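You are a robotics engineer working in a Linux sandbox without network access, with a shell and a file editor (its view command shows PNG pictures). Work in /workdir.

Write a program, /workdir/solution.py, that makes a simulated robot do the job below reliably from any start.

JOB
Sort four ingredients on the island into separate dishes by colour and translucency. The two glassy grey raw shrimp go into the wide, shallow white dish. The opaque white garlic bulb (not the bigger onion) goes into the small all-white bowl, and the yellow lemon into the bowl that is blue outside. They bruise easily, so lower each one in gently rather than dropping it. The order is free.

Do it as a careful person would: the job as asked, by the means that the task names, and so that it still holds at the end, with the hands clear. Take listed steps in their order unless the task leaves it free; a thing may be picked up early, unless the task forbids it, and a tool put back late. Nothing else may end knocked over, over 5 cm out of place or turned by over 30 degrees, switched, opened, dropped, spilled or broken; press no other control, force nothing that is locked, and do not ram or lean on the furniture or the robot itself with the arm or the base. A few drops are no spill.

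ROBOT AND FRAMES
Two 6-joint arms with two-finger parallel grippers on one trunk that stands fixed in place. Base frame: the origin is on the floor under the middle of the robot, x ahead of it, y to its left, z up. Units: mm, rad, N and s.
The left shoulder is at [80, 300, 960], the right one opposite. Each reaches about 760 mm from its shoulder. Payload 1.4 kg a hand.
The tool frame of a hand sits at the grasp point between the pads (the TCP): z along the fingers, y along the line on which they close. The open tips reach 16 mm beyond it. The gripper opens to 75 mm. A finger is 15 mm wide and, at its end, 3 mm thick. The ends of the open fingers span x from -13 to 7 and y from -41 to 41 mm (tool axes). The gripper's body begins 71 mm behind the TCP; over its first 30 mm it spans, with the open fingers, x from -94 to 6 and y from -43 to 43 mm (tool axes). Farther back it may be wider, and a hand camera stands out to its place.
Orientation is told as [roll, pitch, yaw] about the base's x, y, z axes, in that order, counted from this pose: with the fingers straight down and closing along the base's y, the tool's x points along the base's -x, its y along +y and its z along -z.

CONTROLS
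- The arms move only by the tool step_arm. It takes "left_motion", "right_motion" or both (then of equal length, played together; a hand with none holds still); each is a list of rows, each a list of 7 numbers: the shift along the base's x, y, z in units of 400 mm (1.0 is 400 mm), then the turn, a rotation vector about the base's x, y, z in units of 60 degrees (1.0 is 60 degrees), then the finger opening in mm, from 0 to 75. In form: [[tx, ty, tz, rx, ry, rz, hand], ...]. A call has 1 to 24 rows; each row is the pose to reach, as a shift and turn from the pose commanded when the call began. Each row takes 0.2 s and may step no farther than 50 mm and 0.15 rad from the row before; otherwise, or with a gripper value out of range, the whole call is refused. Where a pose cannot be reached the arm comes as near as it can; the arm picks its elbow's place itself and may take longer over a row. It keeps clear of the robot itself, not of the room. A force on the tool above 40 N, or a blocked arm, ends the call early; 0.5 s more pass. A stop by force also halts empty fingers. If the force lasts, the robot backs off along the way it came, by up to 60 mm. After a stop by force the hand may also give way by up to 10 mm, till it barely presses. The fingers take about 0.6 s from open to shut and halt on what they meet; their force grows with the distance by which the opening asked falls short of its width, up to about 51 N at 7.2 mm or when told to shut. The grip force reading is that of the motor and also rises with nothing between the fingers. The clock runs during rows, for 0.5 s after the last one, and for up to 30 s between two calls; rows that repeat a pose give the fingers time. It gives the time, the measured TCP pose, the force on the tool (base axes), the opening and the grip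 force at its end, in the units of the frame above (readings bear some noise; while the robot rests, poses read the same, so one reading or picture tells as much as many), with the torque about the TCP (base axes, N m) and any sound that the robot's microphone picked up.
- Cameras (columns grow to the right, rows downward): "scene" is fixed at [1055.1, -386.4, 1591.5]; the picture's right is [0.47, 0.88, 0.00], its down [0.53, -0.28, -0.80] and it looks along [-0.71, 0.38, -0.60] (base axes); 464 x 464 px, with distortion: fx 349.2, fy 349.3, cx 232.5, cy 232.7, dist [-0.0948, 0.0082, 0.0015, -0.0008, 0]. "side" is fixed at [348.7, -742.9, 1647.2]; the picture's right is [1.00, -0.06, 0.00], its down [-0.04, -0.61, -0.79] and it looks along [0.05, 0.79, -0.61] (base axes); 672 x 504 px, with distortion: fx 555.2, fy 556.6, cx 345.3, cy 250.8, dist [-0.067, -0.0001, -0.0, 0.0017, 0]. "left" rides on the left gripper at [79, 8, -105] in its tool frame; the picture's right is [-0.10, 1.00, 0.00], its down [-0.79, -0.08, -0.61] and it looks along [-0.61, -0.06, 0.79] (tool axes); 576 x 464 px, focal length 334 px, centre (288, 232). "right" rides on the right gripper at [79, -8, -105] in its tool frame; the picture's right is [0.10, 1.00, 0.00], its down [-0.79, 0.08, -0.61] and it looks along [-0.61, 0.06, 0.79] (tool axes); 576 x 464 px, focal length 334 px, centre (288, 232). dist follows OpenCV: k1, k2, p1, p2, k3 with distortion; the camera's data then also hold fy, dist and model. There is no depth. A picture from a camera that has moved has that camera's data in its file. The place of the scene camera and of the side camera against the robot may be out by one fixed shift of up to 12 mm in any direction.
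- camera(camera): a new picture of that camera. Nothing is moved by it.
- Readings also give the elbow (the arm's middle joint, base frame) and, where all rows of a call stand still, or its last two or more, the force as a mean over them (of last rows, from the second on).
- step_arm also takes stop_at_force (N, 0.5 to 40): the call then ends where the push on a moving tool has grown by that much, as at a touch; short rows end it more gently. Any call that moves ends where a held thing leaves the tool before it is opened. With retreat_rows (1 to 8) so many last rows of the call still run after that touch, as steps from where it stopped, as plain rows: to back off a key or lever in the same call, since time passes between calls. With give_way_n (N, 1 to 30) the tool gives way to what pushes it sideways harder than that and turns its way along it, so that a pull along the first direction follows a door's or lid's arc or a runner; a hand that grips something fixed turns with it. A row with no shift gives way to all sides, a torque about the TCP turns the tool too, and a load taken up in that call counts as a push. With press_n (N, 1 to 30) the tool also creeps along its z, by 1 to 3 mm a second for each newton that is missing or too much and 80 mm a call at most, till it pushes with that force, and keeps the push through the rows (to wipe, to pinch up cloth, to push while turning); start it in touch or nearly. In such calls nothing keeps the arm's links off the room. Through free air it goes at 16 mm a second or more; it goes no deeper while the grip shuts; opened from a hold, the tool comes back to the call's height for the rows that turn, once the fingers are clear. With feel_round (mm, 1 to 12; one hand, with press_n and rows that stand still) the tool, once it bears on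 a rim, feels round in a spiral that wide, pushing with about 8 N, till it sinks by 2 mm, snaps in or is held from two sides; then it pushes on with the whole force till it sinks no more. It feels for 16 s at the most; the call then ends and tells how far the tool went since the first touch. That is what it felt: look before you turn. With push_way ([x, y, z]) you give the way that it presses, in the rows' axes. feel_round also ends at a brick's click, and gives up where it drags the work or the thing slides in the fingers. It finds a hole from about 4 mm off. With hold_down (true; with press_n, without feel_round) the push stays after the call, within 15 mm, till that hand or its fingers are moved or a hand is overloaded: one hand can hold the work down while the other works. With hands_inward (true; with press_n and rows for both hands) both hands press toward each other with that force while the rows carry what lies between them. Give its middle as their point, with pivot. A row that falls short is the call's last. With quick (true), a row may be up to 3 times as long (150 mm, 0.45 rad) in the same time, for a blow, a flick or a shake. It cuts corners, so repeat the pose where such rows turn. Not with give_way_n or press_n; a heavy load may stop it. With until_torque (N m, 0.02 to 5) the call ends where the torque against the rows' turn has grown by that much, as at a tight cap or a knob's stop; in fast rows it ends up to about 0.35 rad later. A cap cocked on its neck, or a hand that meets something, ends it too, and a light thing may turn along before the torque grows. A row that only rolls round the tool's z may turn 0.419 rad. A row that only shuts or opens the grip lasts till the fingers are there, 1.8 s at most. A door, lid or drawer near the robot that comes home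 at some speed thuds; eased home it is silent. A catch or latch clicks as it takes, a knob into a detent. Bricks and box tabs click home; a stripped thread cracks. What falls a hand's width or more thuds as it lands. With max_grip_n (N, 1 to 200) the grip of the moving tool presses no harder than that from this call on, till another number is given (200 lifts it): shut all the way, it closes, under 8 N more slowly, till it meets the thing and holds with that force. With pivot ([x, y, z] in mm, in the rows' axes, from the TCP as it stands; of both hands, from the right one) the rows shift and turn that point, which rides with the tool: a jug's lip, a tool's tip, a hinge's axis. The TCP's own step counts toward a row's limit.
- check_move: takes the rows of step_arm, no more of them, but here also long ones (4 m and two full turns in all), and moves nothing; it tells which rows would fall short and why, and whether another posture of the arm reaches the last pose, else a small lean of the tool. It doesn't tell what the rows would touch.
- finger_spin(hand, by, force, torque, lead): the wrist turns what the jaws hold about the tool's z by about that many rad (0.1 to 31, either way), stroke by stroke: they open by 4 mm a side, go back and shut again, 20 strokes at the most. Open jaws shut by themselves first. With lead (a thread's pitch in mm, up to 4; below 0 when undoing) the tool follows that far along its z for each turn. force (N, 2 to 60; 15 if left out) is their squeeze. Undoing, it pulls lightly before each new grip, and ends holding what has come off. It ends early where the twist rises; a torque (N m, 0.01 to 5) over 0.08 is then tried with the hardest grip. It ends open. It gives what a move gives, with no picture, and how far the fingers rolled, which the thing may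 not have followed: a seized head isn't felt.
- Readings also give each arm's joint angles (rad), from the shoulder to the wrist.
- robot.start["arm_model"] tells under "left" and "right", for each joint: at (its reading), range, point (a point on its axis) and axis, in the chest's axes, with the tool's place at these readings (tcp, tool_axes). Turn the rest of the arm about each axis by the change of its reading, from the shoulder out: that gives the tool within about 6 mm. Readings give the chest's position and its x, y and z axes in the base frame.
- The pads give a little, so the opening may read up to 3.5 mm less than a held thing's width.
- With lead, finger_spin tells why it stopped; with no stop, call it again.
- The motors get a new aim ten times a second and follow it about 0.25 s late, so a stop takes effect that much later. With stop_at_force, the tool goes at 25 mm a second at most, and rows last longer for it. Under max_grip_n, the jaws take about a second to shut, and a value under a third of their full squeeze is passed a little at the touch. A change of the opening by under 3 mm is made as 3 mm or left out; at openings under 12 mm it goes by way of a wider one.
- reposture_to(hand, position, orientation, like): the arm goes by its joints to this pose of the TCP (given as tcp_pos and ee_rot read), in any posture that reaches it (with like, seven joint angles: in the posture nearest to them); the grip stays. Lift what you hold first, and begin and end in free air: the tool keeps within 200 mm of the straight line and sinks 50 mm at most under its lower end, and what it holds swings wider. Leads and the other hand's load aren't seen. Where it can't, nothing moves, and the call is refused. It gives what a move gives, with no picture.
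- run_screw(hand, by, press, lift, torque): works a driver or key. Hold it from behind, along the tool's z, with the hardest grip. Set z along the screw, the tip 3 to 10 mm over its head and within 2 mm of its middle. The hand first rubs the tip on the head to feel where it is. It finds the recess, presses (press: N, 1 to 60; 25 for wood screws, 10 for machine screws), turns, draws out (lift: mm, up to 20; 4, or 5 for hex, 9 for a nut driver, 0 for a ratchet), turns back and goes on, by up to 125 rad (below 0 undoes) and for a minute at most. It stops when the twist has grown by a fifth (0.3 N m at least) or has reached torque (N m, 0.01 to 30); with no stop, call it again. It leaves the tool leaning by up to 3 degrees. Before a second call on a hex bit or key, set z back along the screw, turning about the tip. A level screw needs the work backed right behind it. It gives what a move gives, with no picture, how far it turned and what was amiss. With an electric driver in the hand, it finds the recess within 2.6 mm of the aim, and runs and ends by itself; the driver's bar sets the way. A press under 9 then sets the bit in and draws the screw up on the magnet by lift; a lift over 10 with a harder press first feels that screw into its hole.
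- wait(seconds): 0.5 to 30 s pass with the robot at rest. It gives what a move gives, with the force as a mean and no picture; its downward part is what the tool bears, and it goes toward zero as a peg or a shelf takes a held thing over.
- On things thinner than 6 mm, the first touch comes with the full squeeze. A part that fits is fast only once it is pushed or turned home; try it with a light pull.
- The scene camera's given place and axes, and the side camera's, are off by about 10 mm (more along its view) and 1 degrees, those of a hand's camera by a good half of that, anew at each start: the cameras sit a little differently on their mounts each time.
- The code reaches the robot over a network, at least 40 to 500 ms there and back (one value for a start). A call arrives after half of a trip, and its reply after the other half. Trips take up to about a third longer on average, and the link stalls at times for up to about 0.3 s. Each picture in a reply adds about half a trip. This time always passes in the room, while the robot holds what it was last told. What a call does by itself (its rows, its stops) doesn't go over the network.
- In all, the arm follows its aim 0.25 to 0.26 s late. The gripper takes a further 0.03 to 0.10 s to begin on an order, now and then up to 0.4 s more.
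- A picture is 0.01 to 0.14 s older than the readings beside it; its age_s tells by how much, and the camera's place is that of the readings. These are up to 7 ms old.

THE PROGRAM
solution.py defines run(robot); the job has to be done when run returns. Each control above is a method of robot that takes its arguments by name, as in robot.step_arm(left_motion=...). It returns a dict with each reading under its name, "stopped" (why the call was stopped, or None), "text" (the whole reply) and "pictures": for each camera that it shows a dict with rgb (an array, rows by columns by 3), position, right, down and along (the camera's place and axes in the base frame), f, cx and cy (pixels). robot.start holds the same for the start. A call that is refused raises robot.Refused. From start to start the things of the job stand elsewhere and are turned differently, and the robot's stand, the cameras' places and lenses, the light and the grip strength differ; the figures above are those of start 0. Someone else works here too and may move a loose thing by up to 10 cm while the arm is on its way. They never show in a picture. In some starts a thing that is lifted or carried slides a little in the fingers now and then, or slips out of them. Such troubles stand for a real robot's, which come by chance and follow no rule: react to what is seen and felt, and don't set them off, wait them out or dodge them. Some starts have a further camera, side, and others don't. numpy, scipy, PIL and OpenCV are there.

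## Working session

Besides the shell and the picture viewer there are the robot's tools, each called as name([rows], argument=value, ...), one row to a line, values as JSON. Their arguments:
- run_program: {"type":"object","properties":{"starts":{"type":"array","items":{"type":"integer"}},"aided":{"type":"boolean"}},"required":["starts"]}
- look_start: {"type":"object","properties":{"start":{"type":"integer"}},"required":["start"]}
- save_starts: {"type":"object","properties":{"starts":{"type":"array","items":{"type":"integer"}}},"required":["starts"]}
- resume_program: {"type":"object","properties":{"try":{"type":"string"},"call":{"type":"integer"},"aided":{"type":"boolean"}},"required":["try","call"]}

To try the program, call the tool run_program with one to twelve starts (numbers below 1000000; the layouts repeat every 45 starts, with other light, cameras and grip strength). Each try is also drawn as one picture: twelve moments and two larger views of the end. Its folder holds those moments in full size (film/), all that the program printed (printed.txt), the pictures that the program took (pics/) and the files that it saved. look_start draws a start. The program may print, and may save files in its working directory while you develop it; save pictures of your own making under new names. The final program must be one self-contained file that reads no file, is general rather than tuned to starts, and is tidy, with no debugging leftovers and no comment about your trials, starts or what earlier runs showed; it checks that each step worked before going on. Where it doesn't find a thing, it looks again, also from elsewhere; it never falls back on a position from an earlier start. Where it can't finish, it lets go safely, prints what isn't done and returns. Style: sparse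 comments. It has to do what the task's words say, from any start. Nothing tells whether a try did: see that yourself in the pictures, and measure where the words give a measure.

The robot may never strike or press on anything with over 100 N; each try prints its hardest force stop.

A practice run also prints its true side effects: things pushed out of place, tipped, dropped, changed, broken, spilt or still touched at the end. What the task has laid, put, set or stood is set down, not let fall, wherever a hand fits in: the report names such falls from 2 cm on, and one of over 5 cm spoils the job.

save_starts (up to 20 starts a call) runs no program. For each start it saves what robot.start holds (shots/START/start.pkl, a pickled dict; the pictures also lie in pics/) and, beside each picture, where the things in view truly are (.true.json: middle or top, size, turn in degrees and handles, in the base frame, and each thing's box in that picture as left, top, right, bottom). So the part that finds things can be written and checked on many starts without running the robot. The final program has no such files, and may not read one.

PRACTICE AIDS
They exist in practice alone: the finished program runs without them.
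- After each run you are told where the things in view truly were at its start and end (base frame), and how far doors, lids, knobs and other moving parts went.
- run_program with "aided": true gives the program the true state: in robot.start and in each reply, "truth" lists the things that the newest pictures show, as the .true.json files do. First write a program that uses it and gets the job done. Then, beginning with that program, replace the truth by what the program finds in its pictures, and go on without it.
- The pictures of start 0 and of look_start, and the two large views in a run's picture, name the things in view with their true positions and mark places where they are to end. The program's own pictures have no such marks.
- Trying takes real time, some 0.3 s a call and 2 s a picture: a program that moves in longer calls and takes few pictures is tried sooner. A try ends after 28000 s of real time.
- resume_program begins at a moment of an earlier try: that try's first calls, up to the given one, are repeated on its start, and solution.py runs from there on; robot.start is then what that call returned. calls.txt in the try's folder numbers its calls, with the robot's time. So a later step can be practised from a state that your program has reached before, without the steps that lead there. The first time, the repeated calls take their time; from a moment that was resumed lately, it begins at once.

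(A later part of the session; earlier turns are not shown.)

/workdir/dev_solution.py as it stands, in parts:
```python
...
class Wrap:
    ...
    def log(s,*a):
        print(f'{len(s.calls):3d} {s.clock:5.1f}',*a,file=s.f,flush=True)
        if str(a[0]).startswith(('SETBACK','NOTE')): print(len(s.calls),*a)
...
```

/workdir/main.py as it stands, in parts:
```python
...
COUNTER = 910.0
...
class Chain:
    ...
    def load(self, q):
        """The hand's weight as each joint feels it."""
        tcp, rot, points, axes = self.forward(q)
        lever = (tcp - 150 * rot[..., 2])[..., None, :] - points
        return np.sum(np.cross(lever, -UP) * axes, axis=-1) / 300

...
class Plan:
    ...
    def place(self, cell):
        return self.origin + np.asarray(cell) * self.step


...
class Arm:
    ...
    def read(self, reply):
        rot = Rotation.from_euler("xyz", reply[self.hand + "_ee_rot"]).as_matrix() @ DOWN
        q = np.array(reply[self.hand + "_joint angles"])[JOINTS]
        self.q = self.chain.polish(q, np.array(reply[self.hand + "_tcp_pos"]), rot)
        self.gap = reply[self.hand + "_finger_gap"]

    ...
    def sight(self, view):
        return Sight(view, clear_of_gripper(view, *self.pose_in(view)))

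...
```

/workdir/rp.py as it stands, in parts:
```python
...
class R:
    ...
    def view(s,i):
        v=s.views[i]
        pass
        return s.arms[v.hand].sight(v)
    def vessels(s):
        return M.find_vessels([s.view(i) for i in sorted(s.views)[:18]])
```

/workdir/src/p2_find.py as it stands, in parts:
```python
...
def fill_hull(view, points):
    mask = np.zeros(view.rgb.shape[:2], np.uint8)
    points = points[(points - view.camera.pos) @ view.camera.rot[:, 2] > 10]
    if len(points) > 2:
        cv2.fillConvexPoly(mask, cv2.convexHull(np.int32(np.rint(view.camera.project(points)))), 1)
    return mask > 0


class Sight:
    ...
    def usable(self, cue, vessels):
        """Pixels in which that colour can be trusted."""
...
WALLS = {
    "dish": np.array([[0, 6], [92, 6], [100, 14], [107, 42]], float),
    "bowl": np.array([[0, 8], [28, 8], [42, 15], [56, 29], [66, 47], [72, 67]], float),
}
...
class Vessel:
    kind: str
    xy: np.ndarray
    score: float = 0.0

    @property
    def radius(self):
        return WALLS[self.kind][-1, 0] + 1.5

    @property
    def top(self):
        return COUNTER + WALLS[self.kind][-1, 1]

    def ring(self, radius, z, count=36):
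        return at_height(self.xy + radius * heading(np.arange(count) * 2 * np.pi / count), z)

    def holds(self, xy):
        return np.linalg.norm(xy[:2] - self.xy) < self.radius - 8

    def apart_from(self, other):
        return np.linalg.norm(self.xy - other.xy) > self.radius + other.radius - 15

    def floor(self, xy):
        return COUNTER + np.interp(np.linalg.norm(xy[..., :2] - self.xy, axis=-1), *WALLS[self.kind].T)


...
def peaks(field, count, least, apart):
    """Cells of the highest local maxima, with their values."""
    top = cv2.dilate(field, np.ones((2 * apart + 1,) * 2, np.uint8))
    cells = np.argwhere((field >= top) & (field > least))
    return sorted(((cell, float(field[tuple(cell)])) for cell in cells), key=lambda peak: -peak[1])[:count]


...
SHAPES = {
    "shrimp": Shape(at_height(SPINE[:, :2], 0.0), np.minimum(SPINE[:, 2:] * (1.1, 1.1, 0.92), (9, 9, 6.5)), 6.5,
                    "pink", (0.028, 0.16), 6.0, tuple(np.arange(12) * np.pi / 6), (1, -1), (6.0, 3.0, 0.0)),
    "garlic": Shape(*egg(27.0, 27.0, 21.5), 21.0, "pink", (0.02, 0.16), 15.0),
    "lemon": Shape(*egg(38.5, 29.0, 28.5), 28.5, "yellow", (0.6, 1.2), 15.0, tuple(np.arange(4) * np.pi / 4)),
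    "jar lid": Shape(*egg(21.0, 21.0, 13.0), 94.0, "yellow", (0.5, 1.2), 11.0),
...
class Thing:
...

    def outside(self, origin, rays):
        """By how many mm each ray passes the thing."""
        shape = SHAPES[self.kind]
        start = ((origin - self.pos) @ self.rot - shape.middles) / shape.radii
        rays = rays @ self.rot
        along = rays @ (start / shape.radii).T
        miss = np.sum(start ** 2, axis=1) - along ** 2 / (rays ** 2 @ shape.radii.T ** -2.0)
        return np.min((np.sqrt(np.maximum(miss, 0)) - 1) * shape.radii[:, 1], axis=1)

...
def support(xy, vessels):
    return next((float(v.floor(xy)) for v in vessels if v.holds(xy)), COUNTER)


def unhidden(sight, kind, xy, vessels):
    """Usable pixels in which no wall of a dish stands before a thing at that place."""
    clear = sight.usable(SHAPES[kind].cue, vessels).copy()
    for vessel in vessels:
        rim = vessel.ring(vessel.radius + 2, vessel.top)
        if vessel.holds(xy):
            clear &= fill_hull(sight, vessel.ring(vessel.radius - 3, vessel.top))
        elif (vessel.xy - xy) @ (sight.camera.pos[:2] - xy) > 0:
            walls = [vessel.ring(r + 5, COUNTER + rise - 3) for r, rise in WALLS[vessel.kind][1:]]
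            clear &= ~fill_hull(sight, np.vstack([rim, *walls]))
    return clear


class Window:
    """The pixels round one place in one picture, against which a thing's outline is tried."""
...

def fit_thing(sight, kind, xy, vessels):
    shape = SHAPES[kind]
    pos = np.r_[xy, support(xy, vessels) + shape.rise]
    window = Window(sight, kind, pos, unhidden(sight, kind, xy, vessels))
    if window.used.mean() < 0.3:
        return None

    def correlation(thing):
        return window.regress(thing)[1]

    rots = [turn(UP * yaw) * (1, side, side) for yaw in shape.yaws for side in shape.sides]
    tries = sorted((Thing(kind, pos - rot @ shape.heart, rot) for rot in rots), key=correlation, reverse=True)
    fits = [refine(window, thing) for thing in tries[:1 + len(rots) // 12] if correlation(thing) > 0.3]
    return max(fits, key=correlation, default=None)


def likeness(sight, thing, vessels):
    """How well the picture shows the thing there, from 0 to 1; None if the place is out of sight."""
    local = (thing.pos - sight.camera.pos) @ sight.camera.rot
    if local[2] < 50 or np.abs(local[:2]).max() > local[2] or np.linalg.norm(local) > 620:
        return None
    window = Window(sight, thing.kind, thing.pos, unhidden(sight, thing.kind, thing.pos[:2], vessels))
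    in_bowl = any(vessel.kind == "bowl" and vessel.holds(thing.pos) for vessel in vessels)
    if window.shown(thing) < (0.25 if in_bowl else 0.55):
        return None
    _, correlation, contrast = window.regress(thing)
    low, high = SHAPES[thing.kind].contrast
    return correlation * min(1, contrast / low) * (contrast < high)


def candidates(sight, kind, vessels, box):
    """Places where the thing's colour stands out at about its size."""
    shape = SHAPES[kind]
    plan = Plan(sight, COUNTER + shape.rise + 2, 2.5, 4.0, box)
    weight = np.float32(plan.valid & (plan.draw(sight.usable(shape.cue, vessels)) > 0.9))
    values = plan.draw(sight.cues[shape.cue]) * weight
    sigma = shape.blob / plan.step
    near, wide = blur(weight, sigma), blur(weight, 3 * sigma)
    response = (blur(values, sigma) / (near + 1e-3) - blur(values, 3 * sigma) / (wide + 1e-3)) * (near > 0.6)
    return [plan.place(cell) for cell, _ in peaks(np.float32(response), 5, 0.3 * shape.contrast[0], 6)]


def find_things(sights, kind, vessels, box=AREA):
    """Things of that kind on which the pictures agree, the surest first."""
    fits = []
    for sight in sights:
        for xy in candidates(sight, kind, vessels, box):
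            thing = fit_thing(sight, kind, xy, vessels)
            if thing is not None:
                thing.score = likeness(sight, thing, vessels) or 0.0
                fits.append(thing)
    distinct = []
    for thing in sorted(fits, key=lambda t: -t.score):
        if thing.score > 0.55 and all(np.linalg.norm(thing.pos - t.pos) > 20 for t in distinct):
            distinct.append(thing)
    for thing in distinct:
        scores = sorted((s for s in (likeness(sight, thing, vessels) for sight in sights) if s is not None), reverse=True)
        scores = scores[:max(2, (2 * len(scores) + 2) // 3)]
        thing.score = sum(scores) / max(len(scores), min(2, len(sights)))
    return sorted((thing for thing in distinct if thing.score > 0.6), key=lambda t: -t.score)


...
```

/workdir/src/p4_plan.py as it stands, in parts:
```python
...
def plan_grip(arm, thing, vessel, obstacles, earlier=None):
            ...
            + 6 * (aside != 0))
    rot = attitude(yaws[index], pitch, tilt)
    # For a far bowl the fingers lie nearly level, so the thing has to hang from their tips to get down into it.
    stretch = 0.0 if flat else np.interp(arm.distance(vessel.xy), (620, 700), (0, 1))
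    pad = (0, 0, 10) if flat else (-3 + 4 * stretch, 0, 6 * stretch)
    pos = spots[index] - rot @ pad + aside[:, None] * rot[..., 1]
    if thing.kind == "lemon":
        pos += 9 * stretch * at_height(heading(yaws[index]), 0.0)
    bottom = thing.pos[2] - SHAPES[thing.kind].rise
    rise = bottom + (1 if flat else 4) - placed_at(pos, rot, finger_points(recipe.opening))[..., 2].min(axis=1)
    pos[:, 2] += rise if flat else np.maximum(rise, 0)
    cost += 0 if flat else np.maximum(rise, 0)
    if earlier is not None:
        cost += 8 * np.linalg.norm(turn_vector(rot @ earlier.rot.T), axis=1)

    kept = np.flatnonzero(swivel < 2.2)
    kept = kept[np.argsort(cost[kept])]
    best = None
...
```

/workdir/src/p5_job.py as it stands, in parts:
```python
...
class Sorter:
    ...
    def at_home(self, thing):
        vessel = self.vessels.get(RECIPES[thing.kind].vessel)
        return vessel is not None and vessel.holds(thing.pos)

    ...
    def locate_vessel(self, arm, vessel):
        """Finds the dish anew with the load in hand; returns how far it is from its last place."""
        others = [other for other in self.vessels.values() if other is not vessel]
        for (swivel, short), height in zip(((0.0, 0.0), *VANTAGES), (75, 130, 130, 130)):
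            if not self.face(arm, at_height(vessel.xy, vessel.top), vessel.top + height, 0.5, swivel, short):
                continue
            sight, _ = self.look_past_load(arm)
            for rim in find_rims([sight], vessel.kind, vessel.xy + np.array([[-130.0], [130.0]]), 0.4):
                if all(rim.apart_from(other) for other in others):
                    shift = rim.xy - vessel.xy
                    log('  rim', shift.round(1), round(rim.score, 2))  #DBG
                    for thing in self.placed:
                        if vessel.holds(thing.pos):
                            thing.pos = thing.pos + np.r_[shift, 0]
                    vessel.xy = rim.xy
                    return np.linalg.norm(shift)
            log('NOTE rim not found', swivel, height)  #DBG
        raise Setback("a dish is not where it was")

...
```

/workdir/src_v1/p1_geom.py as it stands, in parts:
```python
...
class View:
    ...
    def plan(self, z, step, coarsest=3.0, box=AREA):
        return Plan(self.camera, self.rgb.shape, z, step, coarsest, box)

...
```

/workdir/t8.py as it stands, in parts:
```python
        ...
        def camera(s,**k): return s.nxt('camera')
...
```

View /workdir/view/a.png

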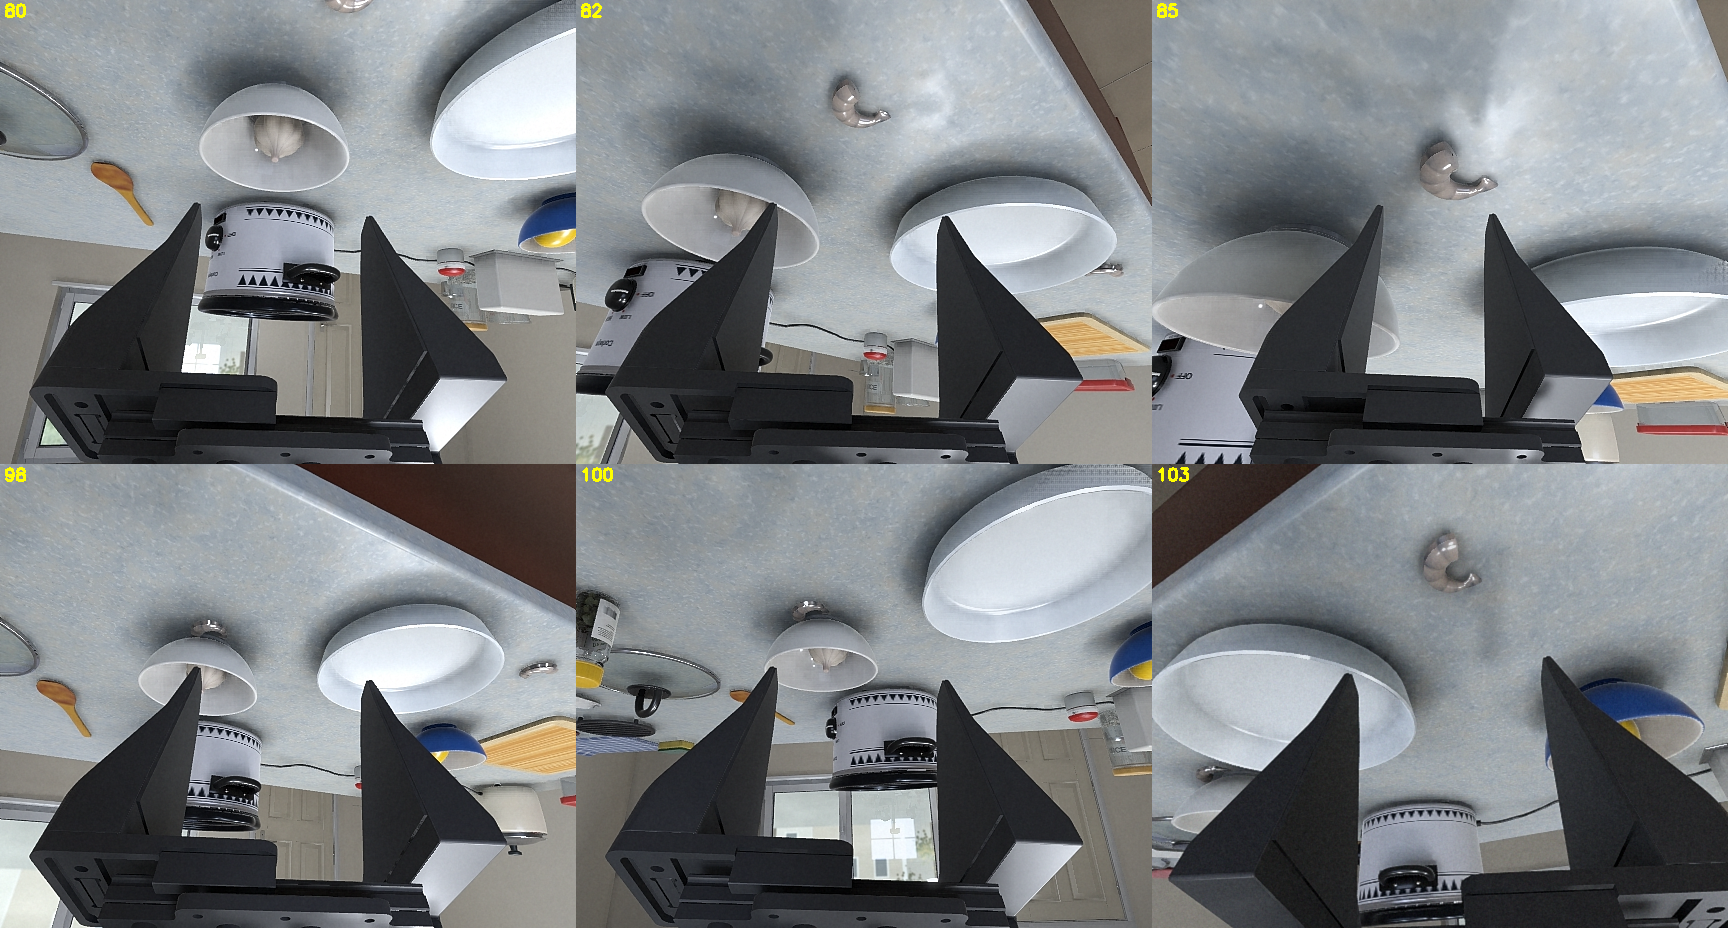

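```bash
cd /workdir && cat > t_grips.py <<'E'
import glob,pickle,sys,numpy as np
for d in sorted(glob.glob('runs/0*_start*')):
    if d<'runs/'+sys.argv[1]: continue
    try: L=pickle.load(open(d+'/log.pkl','rb'))
    except Exception: continue
    out=[]
    C=L['calls']
    for i,(n,k,r) in enumerate(C):
        if n=='step_arm' and 'max_grip_n' in k:
            h='left' if 'left_motion' in k else 'right'
            seq=[(C[j][2][h+'_finger_gap'],C[j][2][h+'_grasp_force']) for j in (i,i+1,i+2) if j<len(C) and C[j][0]=='step_arm']
            out.append(f"{k['max_grip_n']:.1f}{h[0]} "+'>'.join(f'{g}/{f}' for g,f in seq))
    print(d[5:],' | '.join(o for o in out))
E
python3 t_grips.py 008; python3 - <<'E'
import pickle
L=pickle.load(open('/workdir/runs/011_start64/log.pkl','rb'))
for i in (90,91,92): print(L['calls'][i][2]['text'][:1500]);print()
E
```

```text
009_start14 4.0r 18.6/3.7>18.6/3.2>18.6/3.8 | 4.0l 15.2/6.0>15.2/6.2>15.2/6.1 | 12.0r 55.5/8.8>55.5/8.4>55.5/8.3 | 14.0l 55.1/8.6>55.5/8.9>55.5/8.7
009_start22 4.0r 18.0/6.0>18.0/6.3>18.0/6.8 | 4.0l 15.2/5.7>15.2/5.0>14.8/4.1 | 12.0r 56.8/13.3>56.8/13.2>56.8/13.3 | 14.0l 55.2/10.2>55.2/10.5>55.2/10.3
009_start3 4.0r 16.0/5.4>16.0/5.6>16.0/5.3 | 4.0l 20.9/4.5>20.9/4.4>20.9/4.7 | 12.0r 54.3/14.9>54.3/14.6>54.3/14.9 | 14.0l 54.7/12.1>54.7/11.8>54.7/12.1
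009_start37 4.0l 18.5/8.1>18.5/7.5>18.3/7.3 | 4.0r 15.4/8.1>15.4/8.0>15.4/8.0 | 12.0r 53.7/14.1>53.7/14.0>53.7/13.6 | 14.0l 54.8/12.0>54.8/11.1>54.8/11.6
009_start41 4.0l 15.9/3.8>15.9/4.0>15.7/3.2 | 4.0r 15.7/7.5>15.7/7.3>15.7/7.5 | 12.0r 53.7/11.7>53.7/11.8>53.7/12.1 | 14.0l 52.7/11.2>52.4/8.8>51.0/10.5
009_start5 4.0l 20.8/4.1>20.8/3.7>20.8/3.4 | 4.0l 15.6/9.5>15.9/6.9>15.6/4.6 | 12.0r 53.8/12.9>53.8/12.1>53.8/12.6 | 14.0l 54.9/10.9>54.9/11.3>54.9/11.0
010_start47 4.0l 19.1/3.5>19.1/3.8>19.1/3.7 | 4.0r 16.2/7.8>16.2/7.0>16.2/7.2 | 12.0r 56.2/12.0>56.2/12.2>56.2/12.5 | 14.0l 54.7/10.8>54.7/11.1>54.7/10.8
010_start49 4.0l 15.6/3.3>0.0/10.4>15.0/0.1 | 4.0l 16.8/4.5>16.8/4.9>16.8/5.0 | 12.0r 53.6/11.5>53.6/11.5>53.6/11.8 | 14.0l 55.3/9.4>55.3/9.9>55.3/9.7 | 4.0l 15.5/2.9>15.6/3.5>15.5/2.9
010_start52 4.0r 18.6/3.3>18.6/2.9>18.6/3.7 | 4.0l 15.1/6.7>15.1/6.3>15.1/6.2 | 12.0r 55.0/11.3>55.0/11.9>55.0/11.7 | 14.0l 54.1/10.8>54.1/11.1>54.1/11.0
010_start53 4.0r 17.8/4.6>17.8/4.6>17.8/4.2 | 4.0l 16.2/3.9>16.2/4.2>16.2/3.6 | 12.0r 54.3/14.0>54.3/14.3>54.3/13.5 | 14.0l 54.8/11.3>54.8/11.6>54.8/10.9
010_start54 4.0r 17.9/5.8>17.9/5.3>17.9/4.9 | 4.0l 16.7/6.6>17.1/3.1>17.1/3.9 | 12.0r 56.6/13.3>56.6/13.0>56.6/12.9 | 14.0l 54.7/12.2>54.7/12.0>54.3/11.5
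010_start55 4.0r 14.8/5.1>15.0/6.0>15.0/5.9 | 4.0l 16.4/8.4>16.4/8.0>16.4/7.7 | 12.0r 54.0/14.8>54.0/14.9>53.6/11.4 | 14.0l 54.8/12.0>54.8/11.4>54.8/11.5
010_start58 4.0r 17.9/4.9>17.9/5.6>17.8/4.5 | 4.0l 21.1/5.3>21.1/5.8>21.1/5.8 | 12.0r 55.2/8.4>55.2/8.0>55.2/8.3 | 14.0l 55.2/8.3>55.2/8.3>55.2/8.7
010_start60 4.0r 16.9/4.7>16.9/4.5>16.9/5.2 | 4.0l 17.1/4.6>17.1/4.9>17.3/5.3 | 12.0r 54.5/12.8>54.5/12.6>54.5/12.9 | 14.0l 52.6/10.6>52.6/11.2>52.6/11.0
011_start64 14.0l 54.5/9.9>54.5/10.7>52.9/10.3 | 12.0r 54.3/12.8>54.3/12.8>54.3/12.8 | 4.5r 18.6/2.5>18.6/2.5>0.0/9.6 | 4.5l 16.2/5.0>16.2/5.1>16.2/5.4
011_start65 14.0l 54.8/10.9>54.8/11.7>54.8/11.4 | 12.0r 53.6/11.4>53.6/11.4>53.6/10.9 | 4.5l 14.4/6.7>14.4/6.3>14.8/4.6 | 4.5r 17.0/5.5>17.0/5.3>17.0/5.2
clock: 154.2
left_tcp_pos: [255.8, 338.8, 1077.0]
left_ee_rot: [0.012, -0.382, 0.009]
left_ft_force: [0.2, 0.1, -0.2]
left_mean force: [0.29, -0.48, 0.34]
left_wrist_torque: [0.0, -0.04, 0.05]
left_finger_gap: 74.9
left_grasp_force: 0.2
left_joint angles: [-0.206, -0.372, 0.0, 1.73, 1.405, 1.51, -0.183]
left_elbow: [-14.1, 284.0, 1206.0]
right_tcp_pos: [497.8, -183.5, 925.9]
right_ee_rot: [0.017, -0.314, 0.634]
right_ft_force: [0.7, 0.3, 2.0]
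right_mean force: [0.88, 0.59, 1.66]
right_wrist_torque: [0.02, 0.05, -0.02]
right_finger_gap: 18.6
right_grasp_force: 2.5
right_joint angles: [0.246, 0.616, 0.0, 1.223, 1.018, 1.438, -0.372]
right_elbow: [226.8, -258.0, 1176.0]
right joints allow a turn about the tool's z of: [2.443, -1.745]
chest position: [0.0, -0.2, 959.9]
chest axes: [[1.0, 0.0, 0.0], [0.0, 1.0, 0.0], [0.0, 0.0, 1.0]]

clock: 156.2
left_tcp_pos: [255.8, 338.8, 1077.0]
left_ee_rot: [0.012, -0.382, 0.009]
left_ft_force: [0.0, -0.5, 0.5]
left_wrist_torque: [0.04, -0.06, 0.03]
left_finger_gap: 74.9
left_grasp_force: 0.1
left_joint angles: [-0.206, -0.372, 0.0, 1.73, 1.405, 1.51, -0.183]
left_elbow: [-14.1, 284.0, 1206.0]
right_tcp_pos: [492.8, -185.8, 951.3]
right_ee_rot: [0.019, -0.302, 0.632]
right_ft_force: [2.2, 1.3, -0.8]
right_wrist_torque: [0.04, 0.01, -0.01]
right_finger_gap: 18.6
right_grasp_force: 2.5
right_joint angles: [0.244, 0.606, 0.0, 1.136, 1.127, 1.44, -0.372]
right_elbow: [224.9, -259.0, 1177.1]
right joints allow a turn about the tool's z of: [2.443, -1.745]
chest position: [0.0, -0.2, 959.9]
chest axes: [[1.0, 0.0, 0.0], [0.0, 1.0, 0.0], [0.0, 0.0, 1.0]]

clock: 158.7
left_tcp_pos: [255.8, 338.9, 1077.0]
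left_ee_rot: [0.014, -0.382, 0.009]
left_ft_force: [0.0, -0.1, 0.2]
left_wrist_torque: [0.01, 0.03, 0.02]
left_finger_gap: 74.9
left_grasp_force: 0.0
left_joint angles: [-0.206, -0.372, 0.0, 1.73, 1.405, 1.51, -0.183]
left_elbow: [-14.1, 284.0, 1206.0]
right_tcp_pos: [496.3, -157.9, 994.9]
right_ee_rot: [-0.003, -0.353, 0.632]
right_ft_force: [1.7, -0.6, 0.1]
right_wrist_torque: [-0.01, -0.01, -0.01]
right_finger_gap: 0.0
right_grasp_force: 9.6
right_joint angles: [0.305, 0.625, 0.0, 0.941, 1.241, 1.463, -0.309]
right_elbow: [225.9, -248.0, 1174.0]
right joints allow a turn about the tool's z of: [2.443, -1.745]
chest position: [0.0, -0.2, 959.9]
chest axes: [[1.0, 0.0, 0.0], [0.0, 1.0, 0.0], [0.0, 0.0, 1.0]]
stopped in row 5 (right hand): the held thing left the tool; the commanded pose is now the measured one
```

```bash
cd /workdir && ls runs/011_start64 runs/011_start64/film; sed -n 85,98p runs/011_start64/calls.txt | cut -c1-250; grep -n -i -B8 -A12 "left the tool" runs/010_start49/log.txt | cut -c1-200 | head -60
```

```text
runs/011_start64:
calls.txt
film
film.png
log.pkl
log.txt
pics
printed.txt
solution.py

runs/011_start64/film:
00_0s.png
01_16s.png
02_56s.png
03_76s.png
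04_93s.png
05_122s.png
06_146s.png
07_182s.png
08_218s.png
09_259s.png
10_324s.png
11_376s.png
85 143.5 s camera
86 146.3 s step_arm
87 147.5 s step_arm
88 148.7 s step_arm
89 149.9 s step_arm
90 151.2 s step_arm
91 154.2 s step_arm
92 156.2 s step_arm
93 158.7 s step_arm
94 160.1 s step_arm
95 161.9 s step_arm
96 163.3 s step_arm
97 165.6 s step_arm
98 165.7 s camera
40- 38  71.2   grip [381.5 440.9 931.2] [  6. -10.  10.] 7.2
41- 39  73.5   drive l 3 [378.5 435.6 963.2] miss [-0.8 -1.5  0.2] F [-1.7, -1.6, -0.2] gap 47.9 0.0 
42- 39  73.5   crept [-0.8 -1.5  0.2]
43- 40  75.5   drive l 7 [382.6 440.1 940.3] miss [ 1.2 -0.3  5.1] F [1.7, -0.7, 2.4] gap 47.9 0.0 
44- 41  76.8   drive l 3 [381.3 440.4 933.8] miss [ 0.6 -0.5  4.1] F [0.4, 0.0, 1.9] gap 47.9 0.1 
45- 42  78.0   drive l 3 [381.5 440.2 932.4] miss [ 0.8 -1.   4.2] F [3.2, 1.5, 1.5] gap 47.9 0.0 
46- 42  78.0   crept [ 0.1 -0.7  1.2]
47- 43  81.2   drive l 3 [381.1 440.6 930.7] miss [ 0.3 -0.6  2.5] F [0.5, -0.1, 1.3] gap 15.6 3.3 
48: 44  83.8    TEXT stopped in row 7 (left hand): the held thing left the tool; the commanded pose is now the measured one []
49: 44  83.8   drive l 7 [378.3 437.  957.1] miss [-1.1 -0.1 -5.8] F [-0.4, 0.1, 0.4] gap 0.0 10.4 stopped in row 7 (left hand): the held thing left the tool; the commanded pose is now the measured on
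50: 44  83.8 SETBACK stopped in row 7 (left hand): the held thing left the tool; the commanded pose is now the measured one
51- 45  85.2   drive l 3 [378.2 437.2 957.1] miss [-0.1  0.2 -0. ] F [-0.2, 0.4, 0.0] gap 15.0 0.1 
52- 46  87.2   drive l 7 [ 377.3  435.6 1035.1] miss [ 0.5  1.3 -4.9] F [-0.7, 0.2, -2.8] gap 15.0 0.1 
53- 46  87.2 == shrimp left [479.   8. 916.]
54- 46  87.2   grip [479.2  17.5 928.9] [  0. -30. -16.] 4.5
55- 47  91.5   drive l 18 [ 413.6   20.5 1042.3] miss [1.  1.1 2.3] F [1.1, 0.6, 0.4] gap 75.0 0.1 
56- 48  91.5   spot shrimp [([-2.1, 0.3, 0.0], 6, 0, 0.91)]
57- 48  91.5   grip [476.1  17.7 928.9] [ -0. -30. -11.] 5.8
58- 49  94.2   drive l 6 [466.8  17.1 965.7] miss [-1.1 -2.1  5.9] F [-0.8, 0.5, 0.6] gap 75.0 0.0 
59- 50  94.2   spot shrimp [([-0.4, 0.5, 0.0], -2, 1, 0.87)]
60- 50  94.2   grip [477.4  17.9 928.9] [  0. -20. -12.] 4.5
61- 51  96.9   drive l 4 [471.8  16.7 967.6] miss [-0.2 -2.4  7.2] F [7.2, -5.0, 4.4] gap 57.0 0.0 
62- 52  98.1   drive l 3 [471.   18.7 960. ] miss [-1.1 -1.8  3.9] F [-3.1, 2.1, -1.1] gap 47.9 0.0 
```

```bash
cd /workdir && grep -n -E "==|spot|SETBACK|shrimp" runs/010_start49/log.txt | cut -c1-200; python3 - <<'E'
import pickle
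L=pickle.load(open('/workdir/runs/011_start64/log.pkl','rb'))
for i,(n,k,r) in enumerate(L['calls']):
    if 80<=i<103 and 'truth' in r: print(i+1,n,[(t.get('name'),t.get('middle'),t.get('turned')) for t in r['truth'] if 'shrimp' in str(t.get('name')) and 'dish' not in t.get('name')])
print(L['calls'][81][2]['truth'][:2])
E
```

```text
23: 29  32.9 shrimp [([462.0, 424.0], 0.9), ([479.0, 8.0], 0.9), ([578.0, 591.0], 0.68), ([526.0, 586.0], 0.63)]
27: 29  32.9 == shrimp left [462. 424. 916.]
30: 31  60.7   spot shrimp [([-0.0, -0.1, 0.0], -5, 0, 0.94)]
33: 33  63.2   spot shrimp []
36: 36  68.2   spot shrimp [([-79.1, 27.5, 0.0], -9, 1, 0.93)]
39: 38  71.2   spot shrimp [([0.3, 0.7, 0.0], 3, 0, 0.91)]
50: 44  83.8 SETBACK stopped in row 7 (left hand): the held thing left the tool; the commanded pose is now the measured one
53: 46  87.2 == shrimp left [479.   8. 916.]
56: 48  91.5   spot shrimp [([-2.1, 0.3, 0.0], 6, 0, 0.91)]
59: 50  94.2   spot shrimp [([-0.4, 0.5, 0.0], -2, 1, 0.87)]
82: 67 128.8   spot shrimp [([1.3, 0.0, -3.0], 3, 1, 0.94)]
83: 67 128.8 == garlic right [ 357. -237.  931.]
87: 70 135.7   spot garlic [([-0.9, -0.1, 0.0], 0, 1, 0.93)]
90: 72 140.5   spot garlic [([-0.5, 0.1, 0.0], 0, 1, 0.9)]
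114: 90 197.1   spot garlic [([3.8, 2.3, -2.8], -2, 1, 0.85)]
115: 90 197.1 == lemon left [370. 519. 938.]
119: 93 234.8   spot lemon [([-1.1, -0.6, 0.0], -5, 1, 0.93)]
122: 95 237.6   spot lemon [([0.4, 0.0, 0.0], -1, 1, 0.93)]
150:117 284.7   spot lemon [([16.4, 4.5, -14.6], 1, 1, 0.93)]
173:146 330.8 shrimp [([380.0, 459.0], 0.91), ([511.0, 588.0], 0.64)]
177:146 330.8 == shrimp left [380. 459. 916.]
180:148 346.3   spot shrimp [([0.2, 0.1, 0.0], 3, 0, 0.92), ([129.1, 134.0, 0.0], -31, 1, 0.72)]
183:150 349.8   spot shrimp [([-0.1, -0.1, 0.0], 0, 1, 0.91), ([127.6, 149.1, 0.0], -42, 0, 0.61)]
206:167 385.4   spot shrimp [([0.4, 3.7, -1.7], 6, 1, 0.92)]
81 step_arm [('peeled shrimp', None, None), ('peeled shrimp', None, None)]
82 camera [('peeled shrimp', None, None), ('peeled shrimp', None, None)]
83 step_arm [('peeled shrimp', None, None), ('peeled shrimp', None, None)]
84 step_arm [('peeled shrimp', None, None), ('peeled shrimp', None, None)]
85 camera [('peeled shrimp', None, None), ('peeled shrimp', None, None)]
86 step_arm [('peeled shrimp', None, None), ('peeled shrimp', None, None)]
87 step_arm [('peeled shrimp', None, None), ('peeled shrimp', None, None)]
88 step_arm [('peeled shrimp', None, None), ('peeled shrimp', None, None)]
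89 step_arm [('peeled shrimp', None, None), ('peeled shrimp', None, None)]
90 step_arm [('peeled shrimp', None, None), ('peeled shrimp', None, None)]
91 step_arm [('peeled shrimp', None, None), ('peeled shrimp', None, None)]
92 step_arm [('peeled shrimp', None, None), ('peeled shrimp', None, None)]
93 step_arm [('peeled shrimp', None, None), ('peeled shrimp', None, None)]
94 step_arm [('peeled shrimp', None, None), ('peeled shrimp', None, None)]
95 step_arm [('peeled shrimp', None, None), ('peeled shrimp', None, None)]
96 step_arm [('peeled shrimp', None, None), ('peeled shrimp', None, None)]
97 step_arm [('peeled shrimp', None, None), ('peeled shrimp', None, None)]
98 camera [('peeled shrimp', None, None), ('peeled shrimp', None, None)]
99 step_arm [('peeled shrimp', None, None), ('peeled shrimp', None, None)]
100 camera [('peeled shrimp', None, None), ('peeled shrimp', None, None)]
101 step_arm [('peeled shrimp', None, None), ('peeled shrimp', None, None)]
102 step_arm [('peeled shrimp', None, None), ('peeled shrimp', None, None)]
103 camera [('peeled shrimp', None, None), ('peeled shrimp', None, None)]
[{'name': 'garlic bulb', 'centre': [651.0, -179.0, 946.0], 'size': [56.0, 56.0, 51.0], 'yaw': 97.0, 'tilt': 14, 'foot_top_z': [913.0, 979.0]}, {'name': 'cereal bowl', 'centre': [637.0, -186.0, 944.0], 'size': [150.0, 148.0, 68.0], 'yaw': -110.0, 'tilt': 0, 'foot_top_z': [910.0, 978.0]}]
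```

```bash
cd /workdir && python3 - <<'E'
import pickle
L=pickle.load(open('/workdir/runs/011_start64/log.pkl','rb'))
for i,(n,k,r) in enumerate(L['calls']):
    if i+1 in (82,85,90,91,92,93,94,95,96,97,98,100) and 'truth' in r: print(i+1,n,list(r.get('pictures',{})),[(t['centre'],t['yaw'],t['tilt']) for t in r['truth'] if t['name']=='peeled shrimp' and t['centre'][1]<0])
E
```

```text
82 camera ['right'] [([498.0, -168.0, 916.0], -84.0, 4)]
85 camera ['right'] [([498.0, -168.0, 916.0], -84.0, 4)]
90 step_arm [] [([498.0, -168.0, 916.0], -84.0, 4)]
91 step_arm [] [([498.0, -168.0, 916.0], -84.0, 5)]
92 step_arm [] [([493.0, -170.0, 941.0], -84.0, 5)]
93 step_arm [] [([585.0, -190.0, 914.0], -104.0, 170)]
94 step_arm [] [([585.0, -190.0, 914.0], -104.0, 170)]
95 step_arm [] [([585.0, -190.0, 914.0], -104.0, 170)]
96 step_arm [] [([585.0, -190.0, 914.0], -104.0, 170)]
97 step_arm [] [([585.0, -190.0, 914.0], -104.0, 170)]
98 camera ['right'] [([585.0, -190.0, 914.0], -104.0, 170)]
100 camera ['right'] [([585.0, -190.0, 914.0], -104.0, 170)]
```

```bash
cd /workdir && cp -r src src_v2 && python3 - <<'E'
import re
def sub(path, pairs):
    s=open(path).read()
    for a,b in pairs:
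        assert s.count(a)==1,(path,a,s.count(a))
        s=s.replace(a,b)
    open(path,'w').write(s)
sub('src/p2_find.py',[
('''    def holds(self, xy):
        return np.linalg.norm(xy[:2] - self.xy) < self.radius - 8
''','''    def covers(self, xy):
        return np.linalg.norm(xy[:2] - self.xy) < self.radius - 8

    def holds(self, thing):
        return self.covers(thing.pos) and thing.bottom > COUNTER + 3
'''),
('''    def outside(self, origin, rays):''','''    @property
    def bottom(self):
        return self.pos[2] - SHAPES[self.kind].rise

    def outside(self, origin, rays):'''),
('''for v in vessels if v.holds(xy)), COUNTER)''','''for v in vessels if v.covers(xy)), COUNTER)'''),
('''def unhidden(sight, kind, xy, vessels):
    """Usable pixels in which no wall of a dish stands before a thing at that place."""
    clear = sight.usable(SHAPES[kind].cue, vessels).copy()
    for vessel in vessels:
        rim = vessel.ring(vessel.radius + 2, vessel.top)
        if vessel.holds(xy):
            clear &= fill_hull(sight, vessel.ring(vessel.radius - 3, vessel.top))
        elif (vessel.xy - xy) @ (sight.camera.pos[:2] - xy) > 0:
            walls = [vessel.ring(r + 5, COUNTER + rise - 3) for r, rise in WALLS[vessel.kind][1:]]
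            clear &= ~fill_hull(sight, np.vstack([rim, *walls]))
    return clear
''','''def resting_places(kind, xy, vessels):
    """Where the middle of a thing seen at that spot may be: in a dish, or on the counter below its overhang."""
    rise = SHAPES[kind].rise
    for vessel in vessels:
        if vessel.covers(xy):
            floor = float(vessel.floor(xy))
            return [np.r_[xy, z + rise] for z in (floor, COUNTER) if z == floor or floor > COUNTER + 1.5 * rise]
    return [np.r_[xy, COUNTER + rise]]


def unhidden(sight, thing, vessels):
    """Usable pixels in which no wall of a dish stands before the thing."""
    shape, xy = SHAPES[thing.kind], thing.pos[:2]
    clear = sight.usable(shape.cue, vessels).copy()
    for vessel in vessels:
        if vessel.holds(thing):
            clear &= fill_hull(sight, vessel.ring(vessel.radius - 3, vessel.top))
            continue
        lowest = 0 if (vessel.xy - xy) @ (sight.camera.pos[:2] - xy) > 0 else 2 * shape.rise + 3
        walls = [vessel.ring(r + 4, COUNTER + rise - 2) for r, rise in WALLS[vessel.kind][1:] if rise > lowest]
        if walls:
            clear &= ~fill_hull(sight, np.vstack([vessel.ring(vessel.radius + 2, vessel.top), *walls]))
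    return clear
'''),
('''def fit_thing(sight, kind, xy, vessels):
    shape = SHAPES[kind]
    pos = np.r_[xy, support(xy, vessels) + shape.rise]
    window = Window(sight, kind, pos, unhidden(sight, kind, xy, vessels))
''','''def fit_thing(sight, kind, pos, vessels):
    shape = SHAPES[kind]
    window = Window(sight, kind, pos, unhidden(sight, Thing(kind, pos, np.eye(3)), vessels))
'''),
('''unhidden(sight, thing.kind, thing.pos[:2], vessels))
    in_bowl = any(vessel.kind == "bowl" and vessel.holds(thing.pos) for vessel in vessels)''','''unhidden(sight, thing, vessels))
    in_bowl = any(vessel.kind == "bowl" and vessel.holds(thing) for vessel in vessels)'''),
('''    return [plan.place(cell) for cell, _ in peaks(np.float32(response), 5, 0.3 * shape.contrast[0], 6)]''',
'''    cells = peaks(np.float32(response), 5, 0.3 * shape.contrast[0], 6)
    return [pos for cell, _ in cells for pos in resting_places(kind, plan.place(cell), vessels)]'''),
('''        for xy in candidates(sight, kind, vessels, box):
            thing = fit_thing(sight, kind, xy, vessels)''','''        for pos in candidates(sight, kind, vessels, box):
            thing = fit_thing(sight, kind, pos, vessels)'''),
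])
sub('src/p4_plan.py',[
('''    bottom = thing.pos[2] - SHAPES[thing.kind].rise
    rise = bottom + (1''','''    rise = thing.bottom + (1'''),
])
sub('src/p5_job.py',[
('vessel is not None and vessel.holds(thing.pos)','vessel is not None and vessel.holds(thing)'),
('if vessel.holds(thing.pos):','if vessel.holds(thing):'),
])
E
./build.sh; python3 -c "
import rp,main as M,time,numpy as np
r=rp.R(64); t=time.time()
ids=sorted(r.views)
v=list(r.vessels().values())
for i in (98,100):
    s=r.view(i)
    print(i,[c.round() for c in M.candidates(s,'shrimp',v,M.AREA)])
    for c in M.candidates(s,'shrimp',v,M.AREA):
        f=M.fit_thing(s,'shrimp',c,v); print('   ',f and (f.pos.round(),np.degrees(f.yaw).round(),f.rot[2,2],M.likeness(s,f,v)))
for a in (129,157,185,213):
    sights=[r.view(i) for i in ids if a<=i<a+28]
    print(len(sights),[(x.pos.round(),round(x.score,2)) for x in M.find_things(sights,'shrimp',v)],time.time()-t)
"
```

```text
98 [array([ 592., -202.,  947.]), array([ 592., -202.,  916.]), array([475., 225., 916.]), array([460., 248., 916.]), array([ 785., -408.,  916.]), array([ 688., -158.,  940.]), array([ 688., -158.,  916.])]
    None
    (array([ 597., -198.,  916.]), np.float64(142.0), np.float64(1.0), np.float64(0.8813956309208826))
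    (array([468., 242., 916.]), np.float64(-61.0), np.float64(-0.9999999999999999), np.float64(0.882177443822702))
    (array([471., 239., 916.]), np.float64(154.0), np.float64(1.0000000000000002), np.float64(0.8929832121809542))
    (array([ 791., -400.,  916.]), np.float64(-139.0), np.float64(0.9999999999999998), None)
    (array([ 663., -168.,  940.]), np.float64(18.0), np.float64(1.0), np.float64(0.7508342325254784))
    None
100 [array([ 592., -202.,  947.]), array([ 592., -202.,  916.]), array([ 658., -482.,  916.]), array([ 640., -530.,  916.]), array([ 682., -430.,  916.]), array([ 705., -200.,  951.]), array([ 705., -200.,  916.])]
    None
    (array([ 593., -196.,  916.]), np.float64(-59.0), np.float64(-1.0), np.float64(0.8680797095339104))
    None
    (array([ 626., -528.,  916.]), np.float64(130.0), np.float64(-0.9999999999999999), None)
    (array([ 676., -437.,  916.]), np.float64(60.0), np.float64(0.9999999999999999), np.float64(0.4132488059920117))
    None
    None
18 [(array([ 596., -199.,  916.]), np.float64(0.86)), (array([504.,  88., 922.]), np.float64(0.8))] 7.996565818786621
18 [(array([510.,  86., 922.]), np.float64(0.86)), (array([ 593., -193.,  916.]), np.float64(0.83))] 12.866638422012329
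18 [(array([510.,  84., 922.]), np.float64(0.87)), (array([ 594., -196.,  916.]), np.float64(0.84))] 17.596245527267456
18 [(array([ 596., -198.,  916.]), np.float64(0.86)), (array([504.,  88., 922.]), np.float64(0.81))] 22.538572311401367
```

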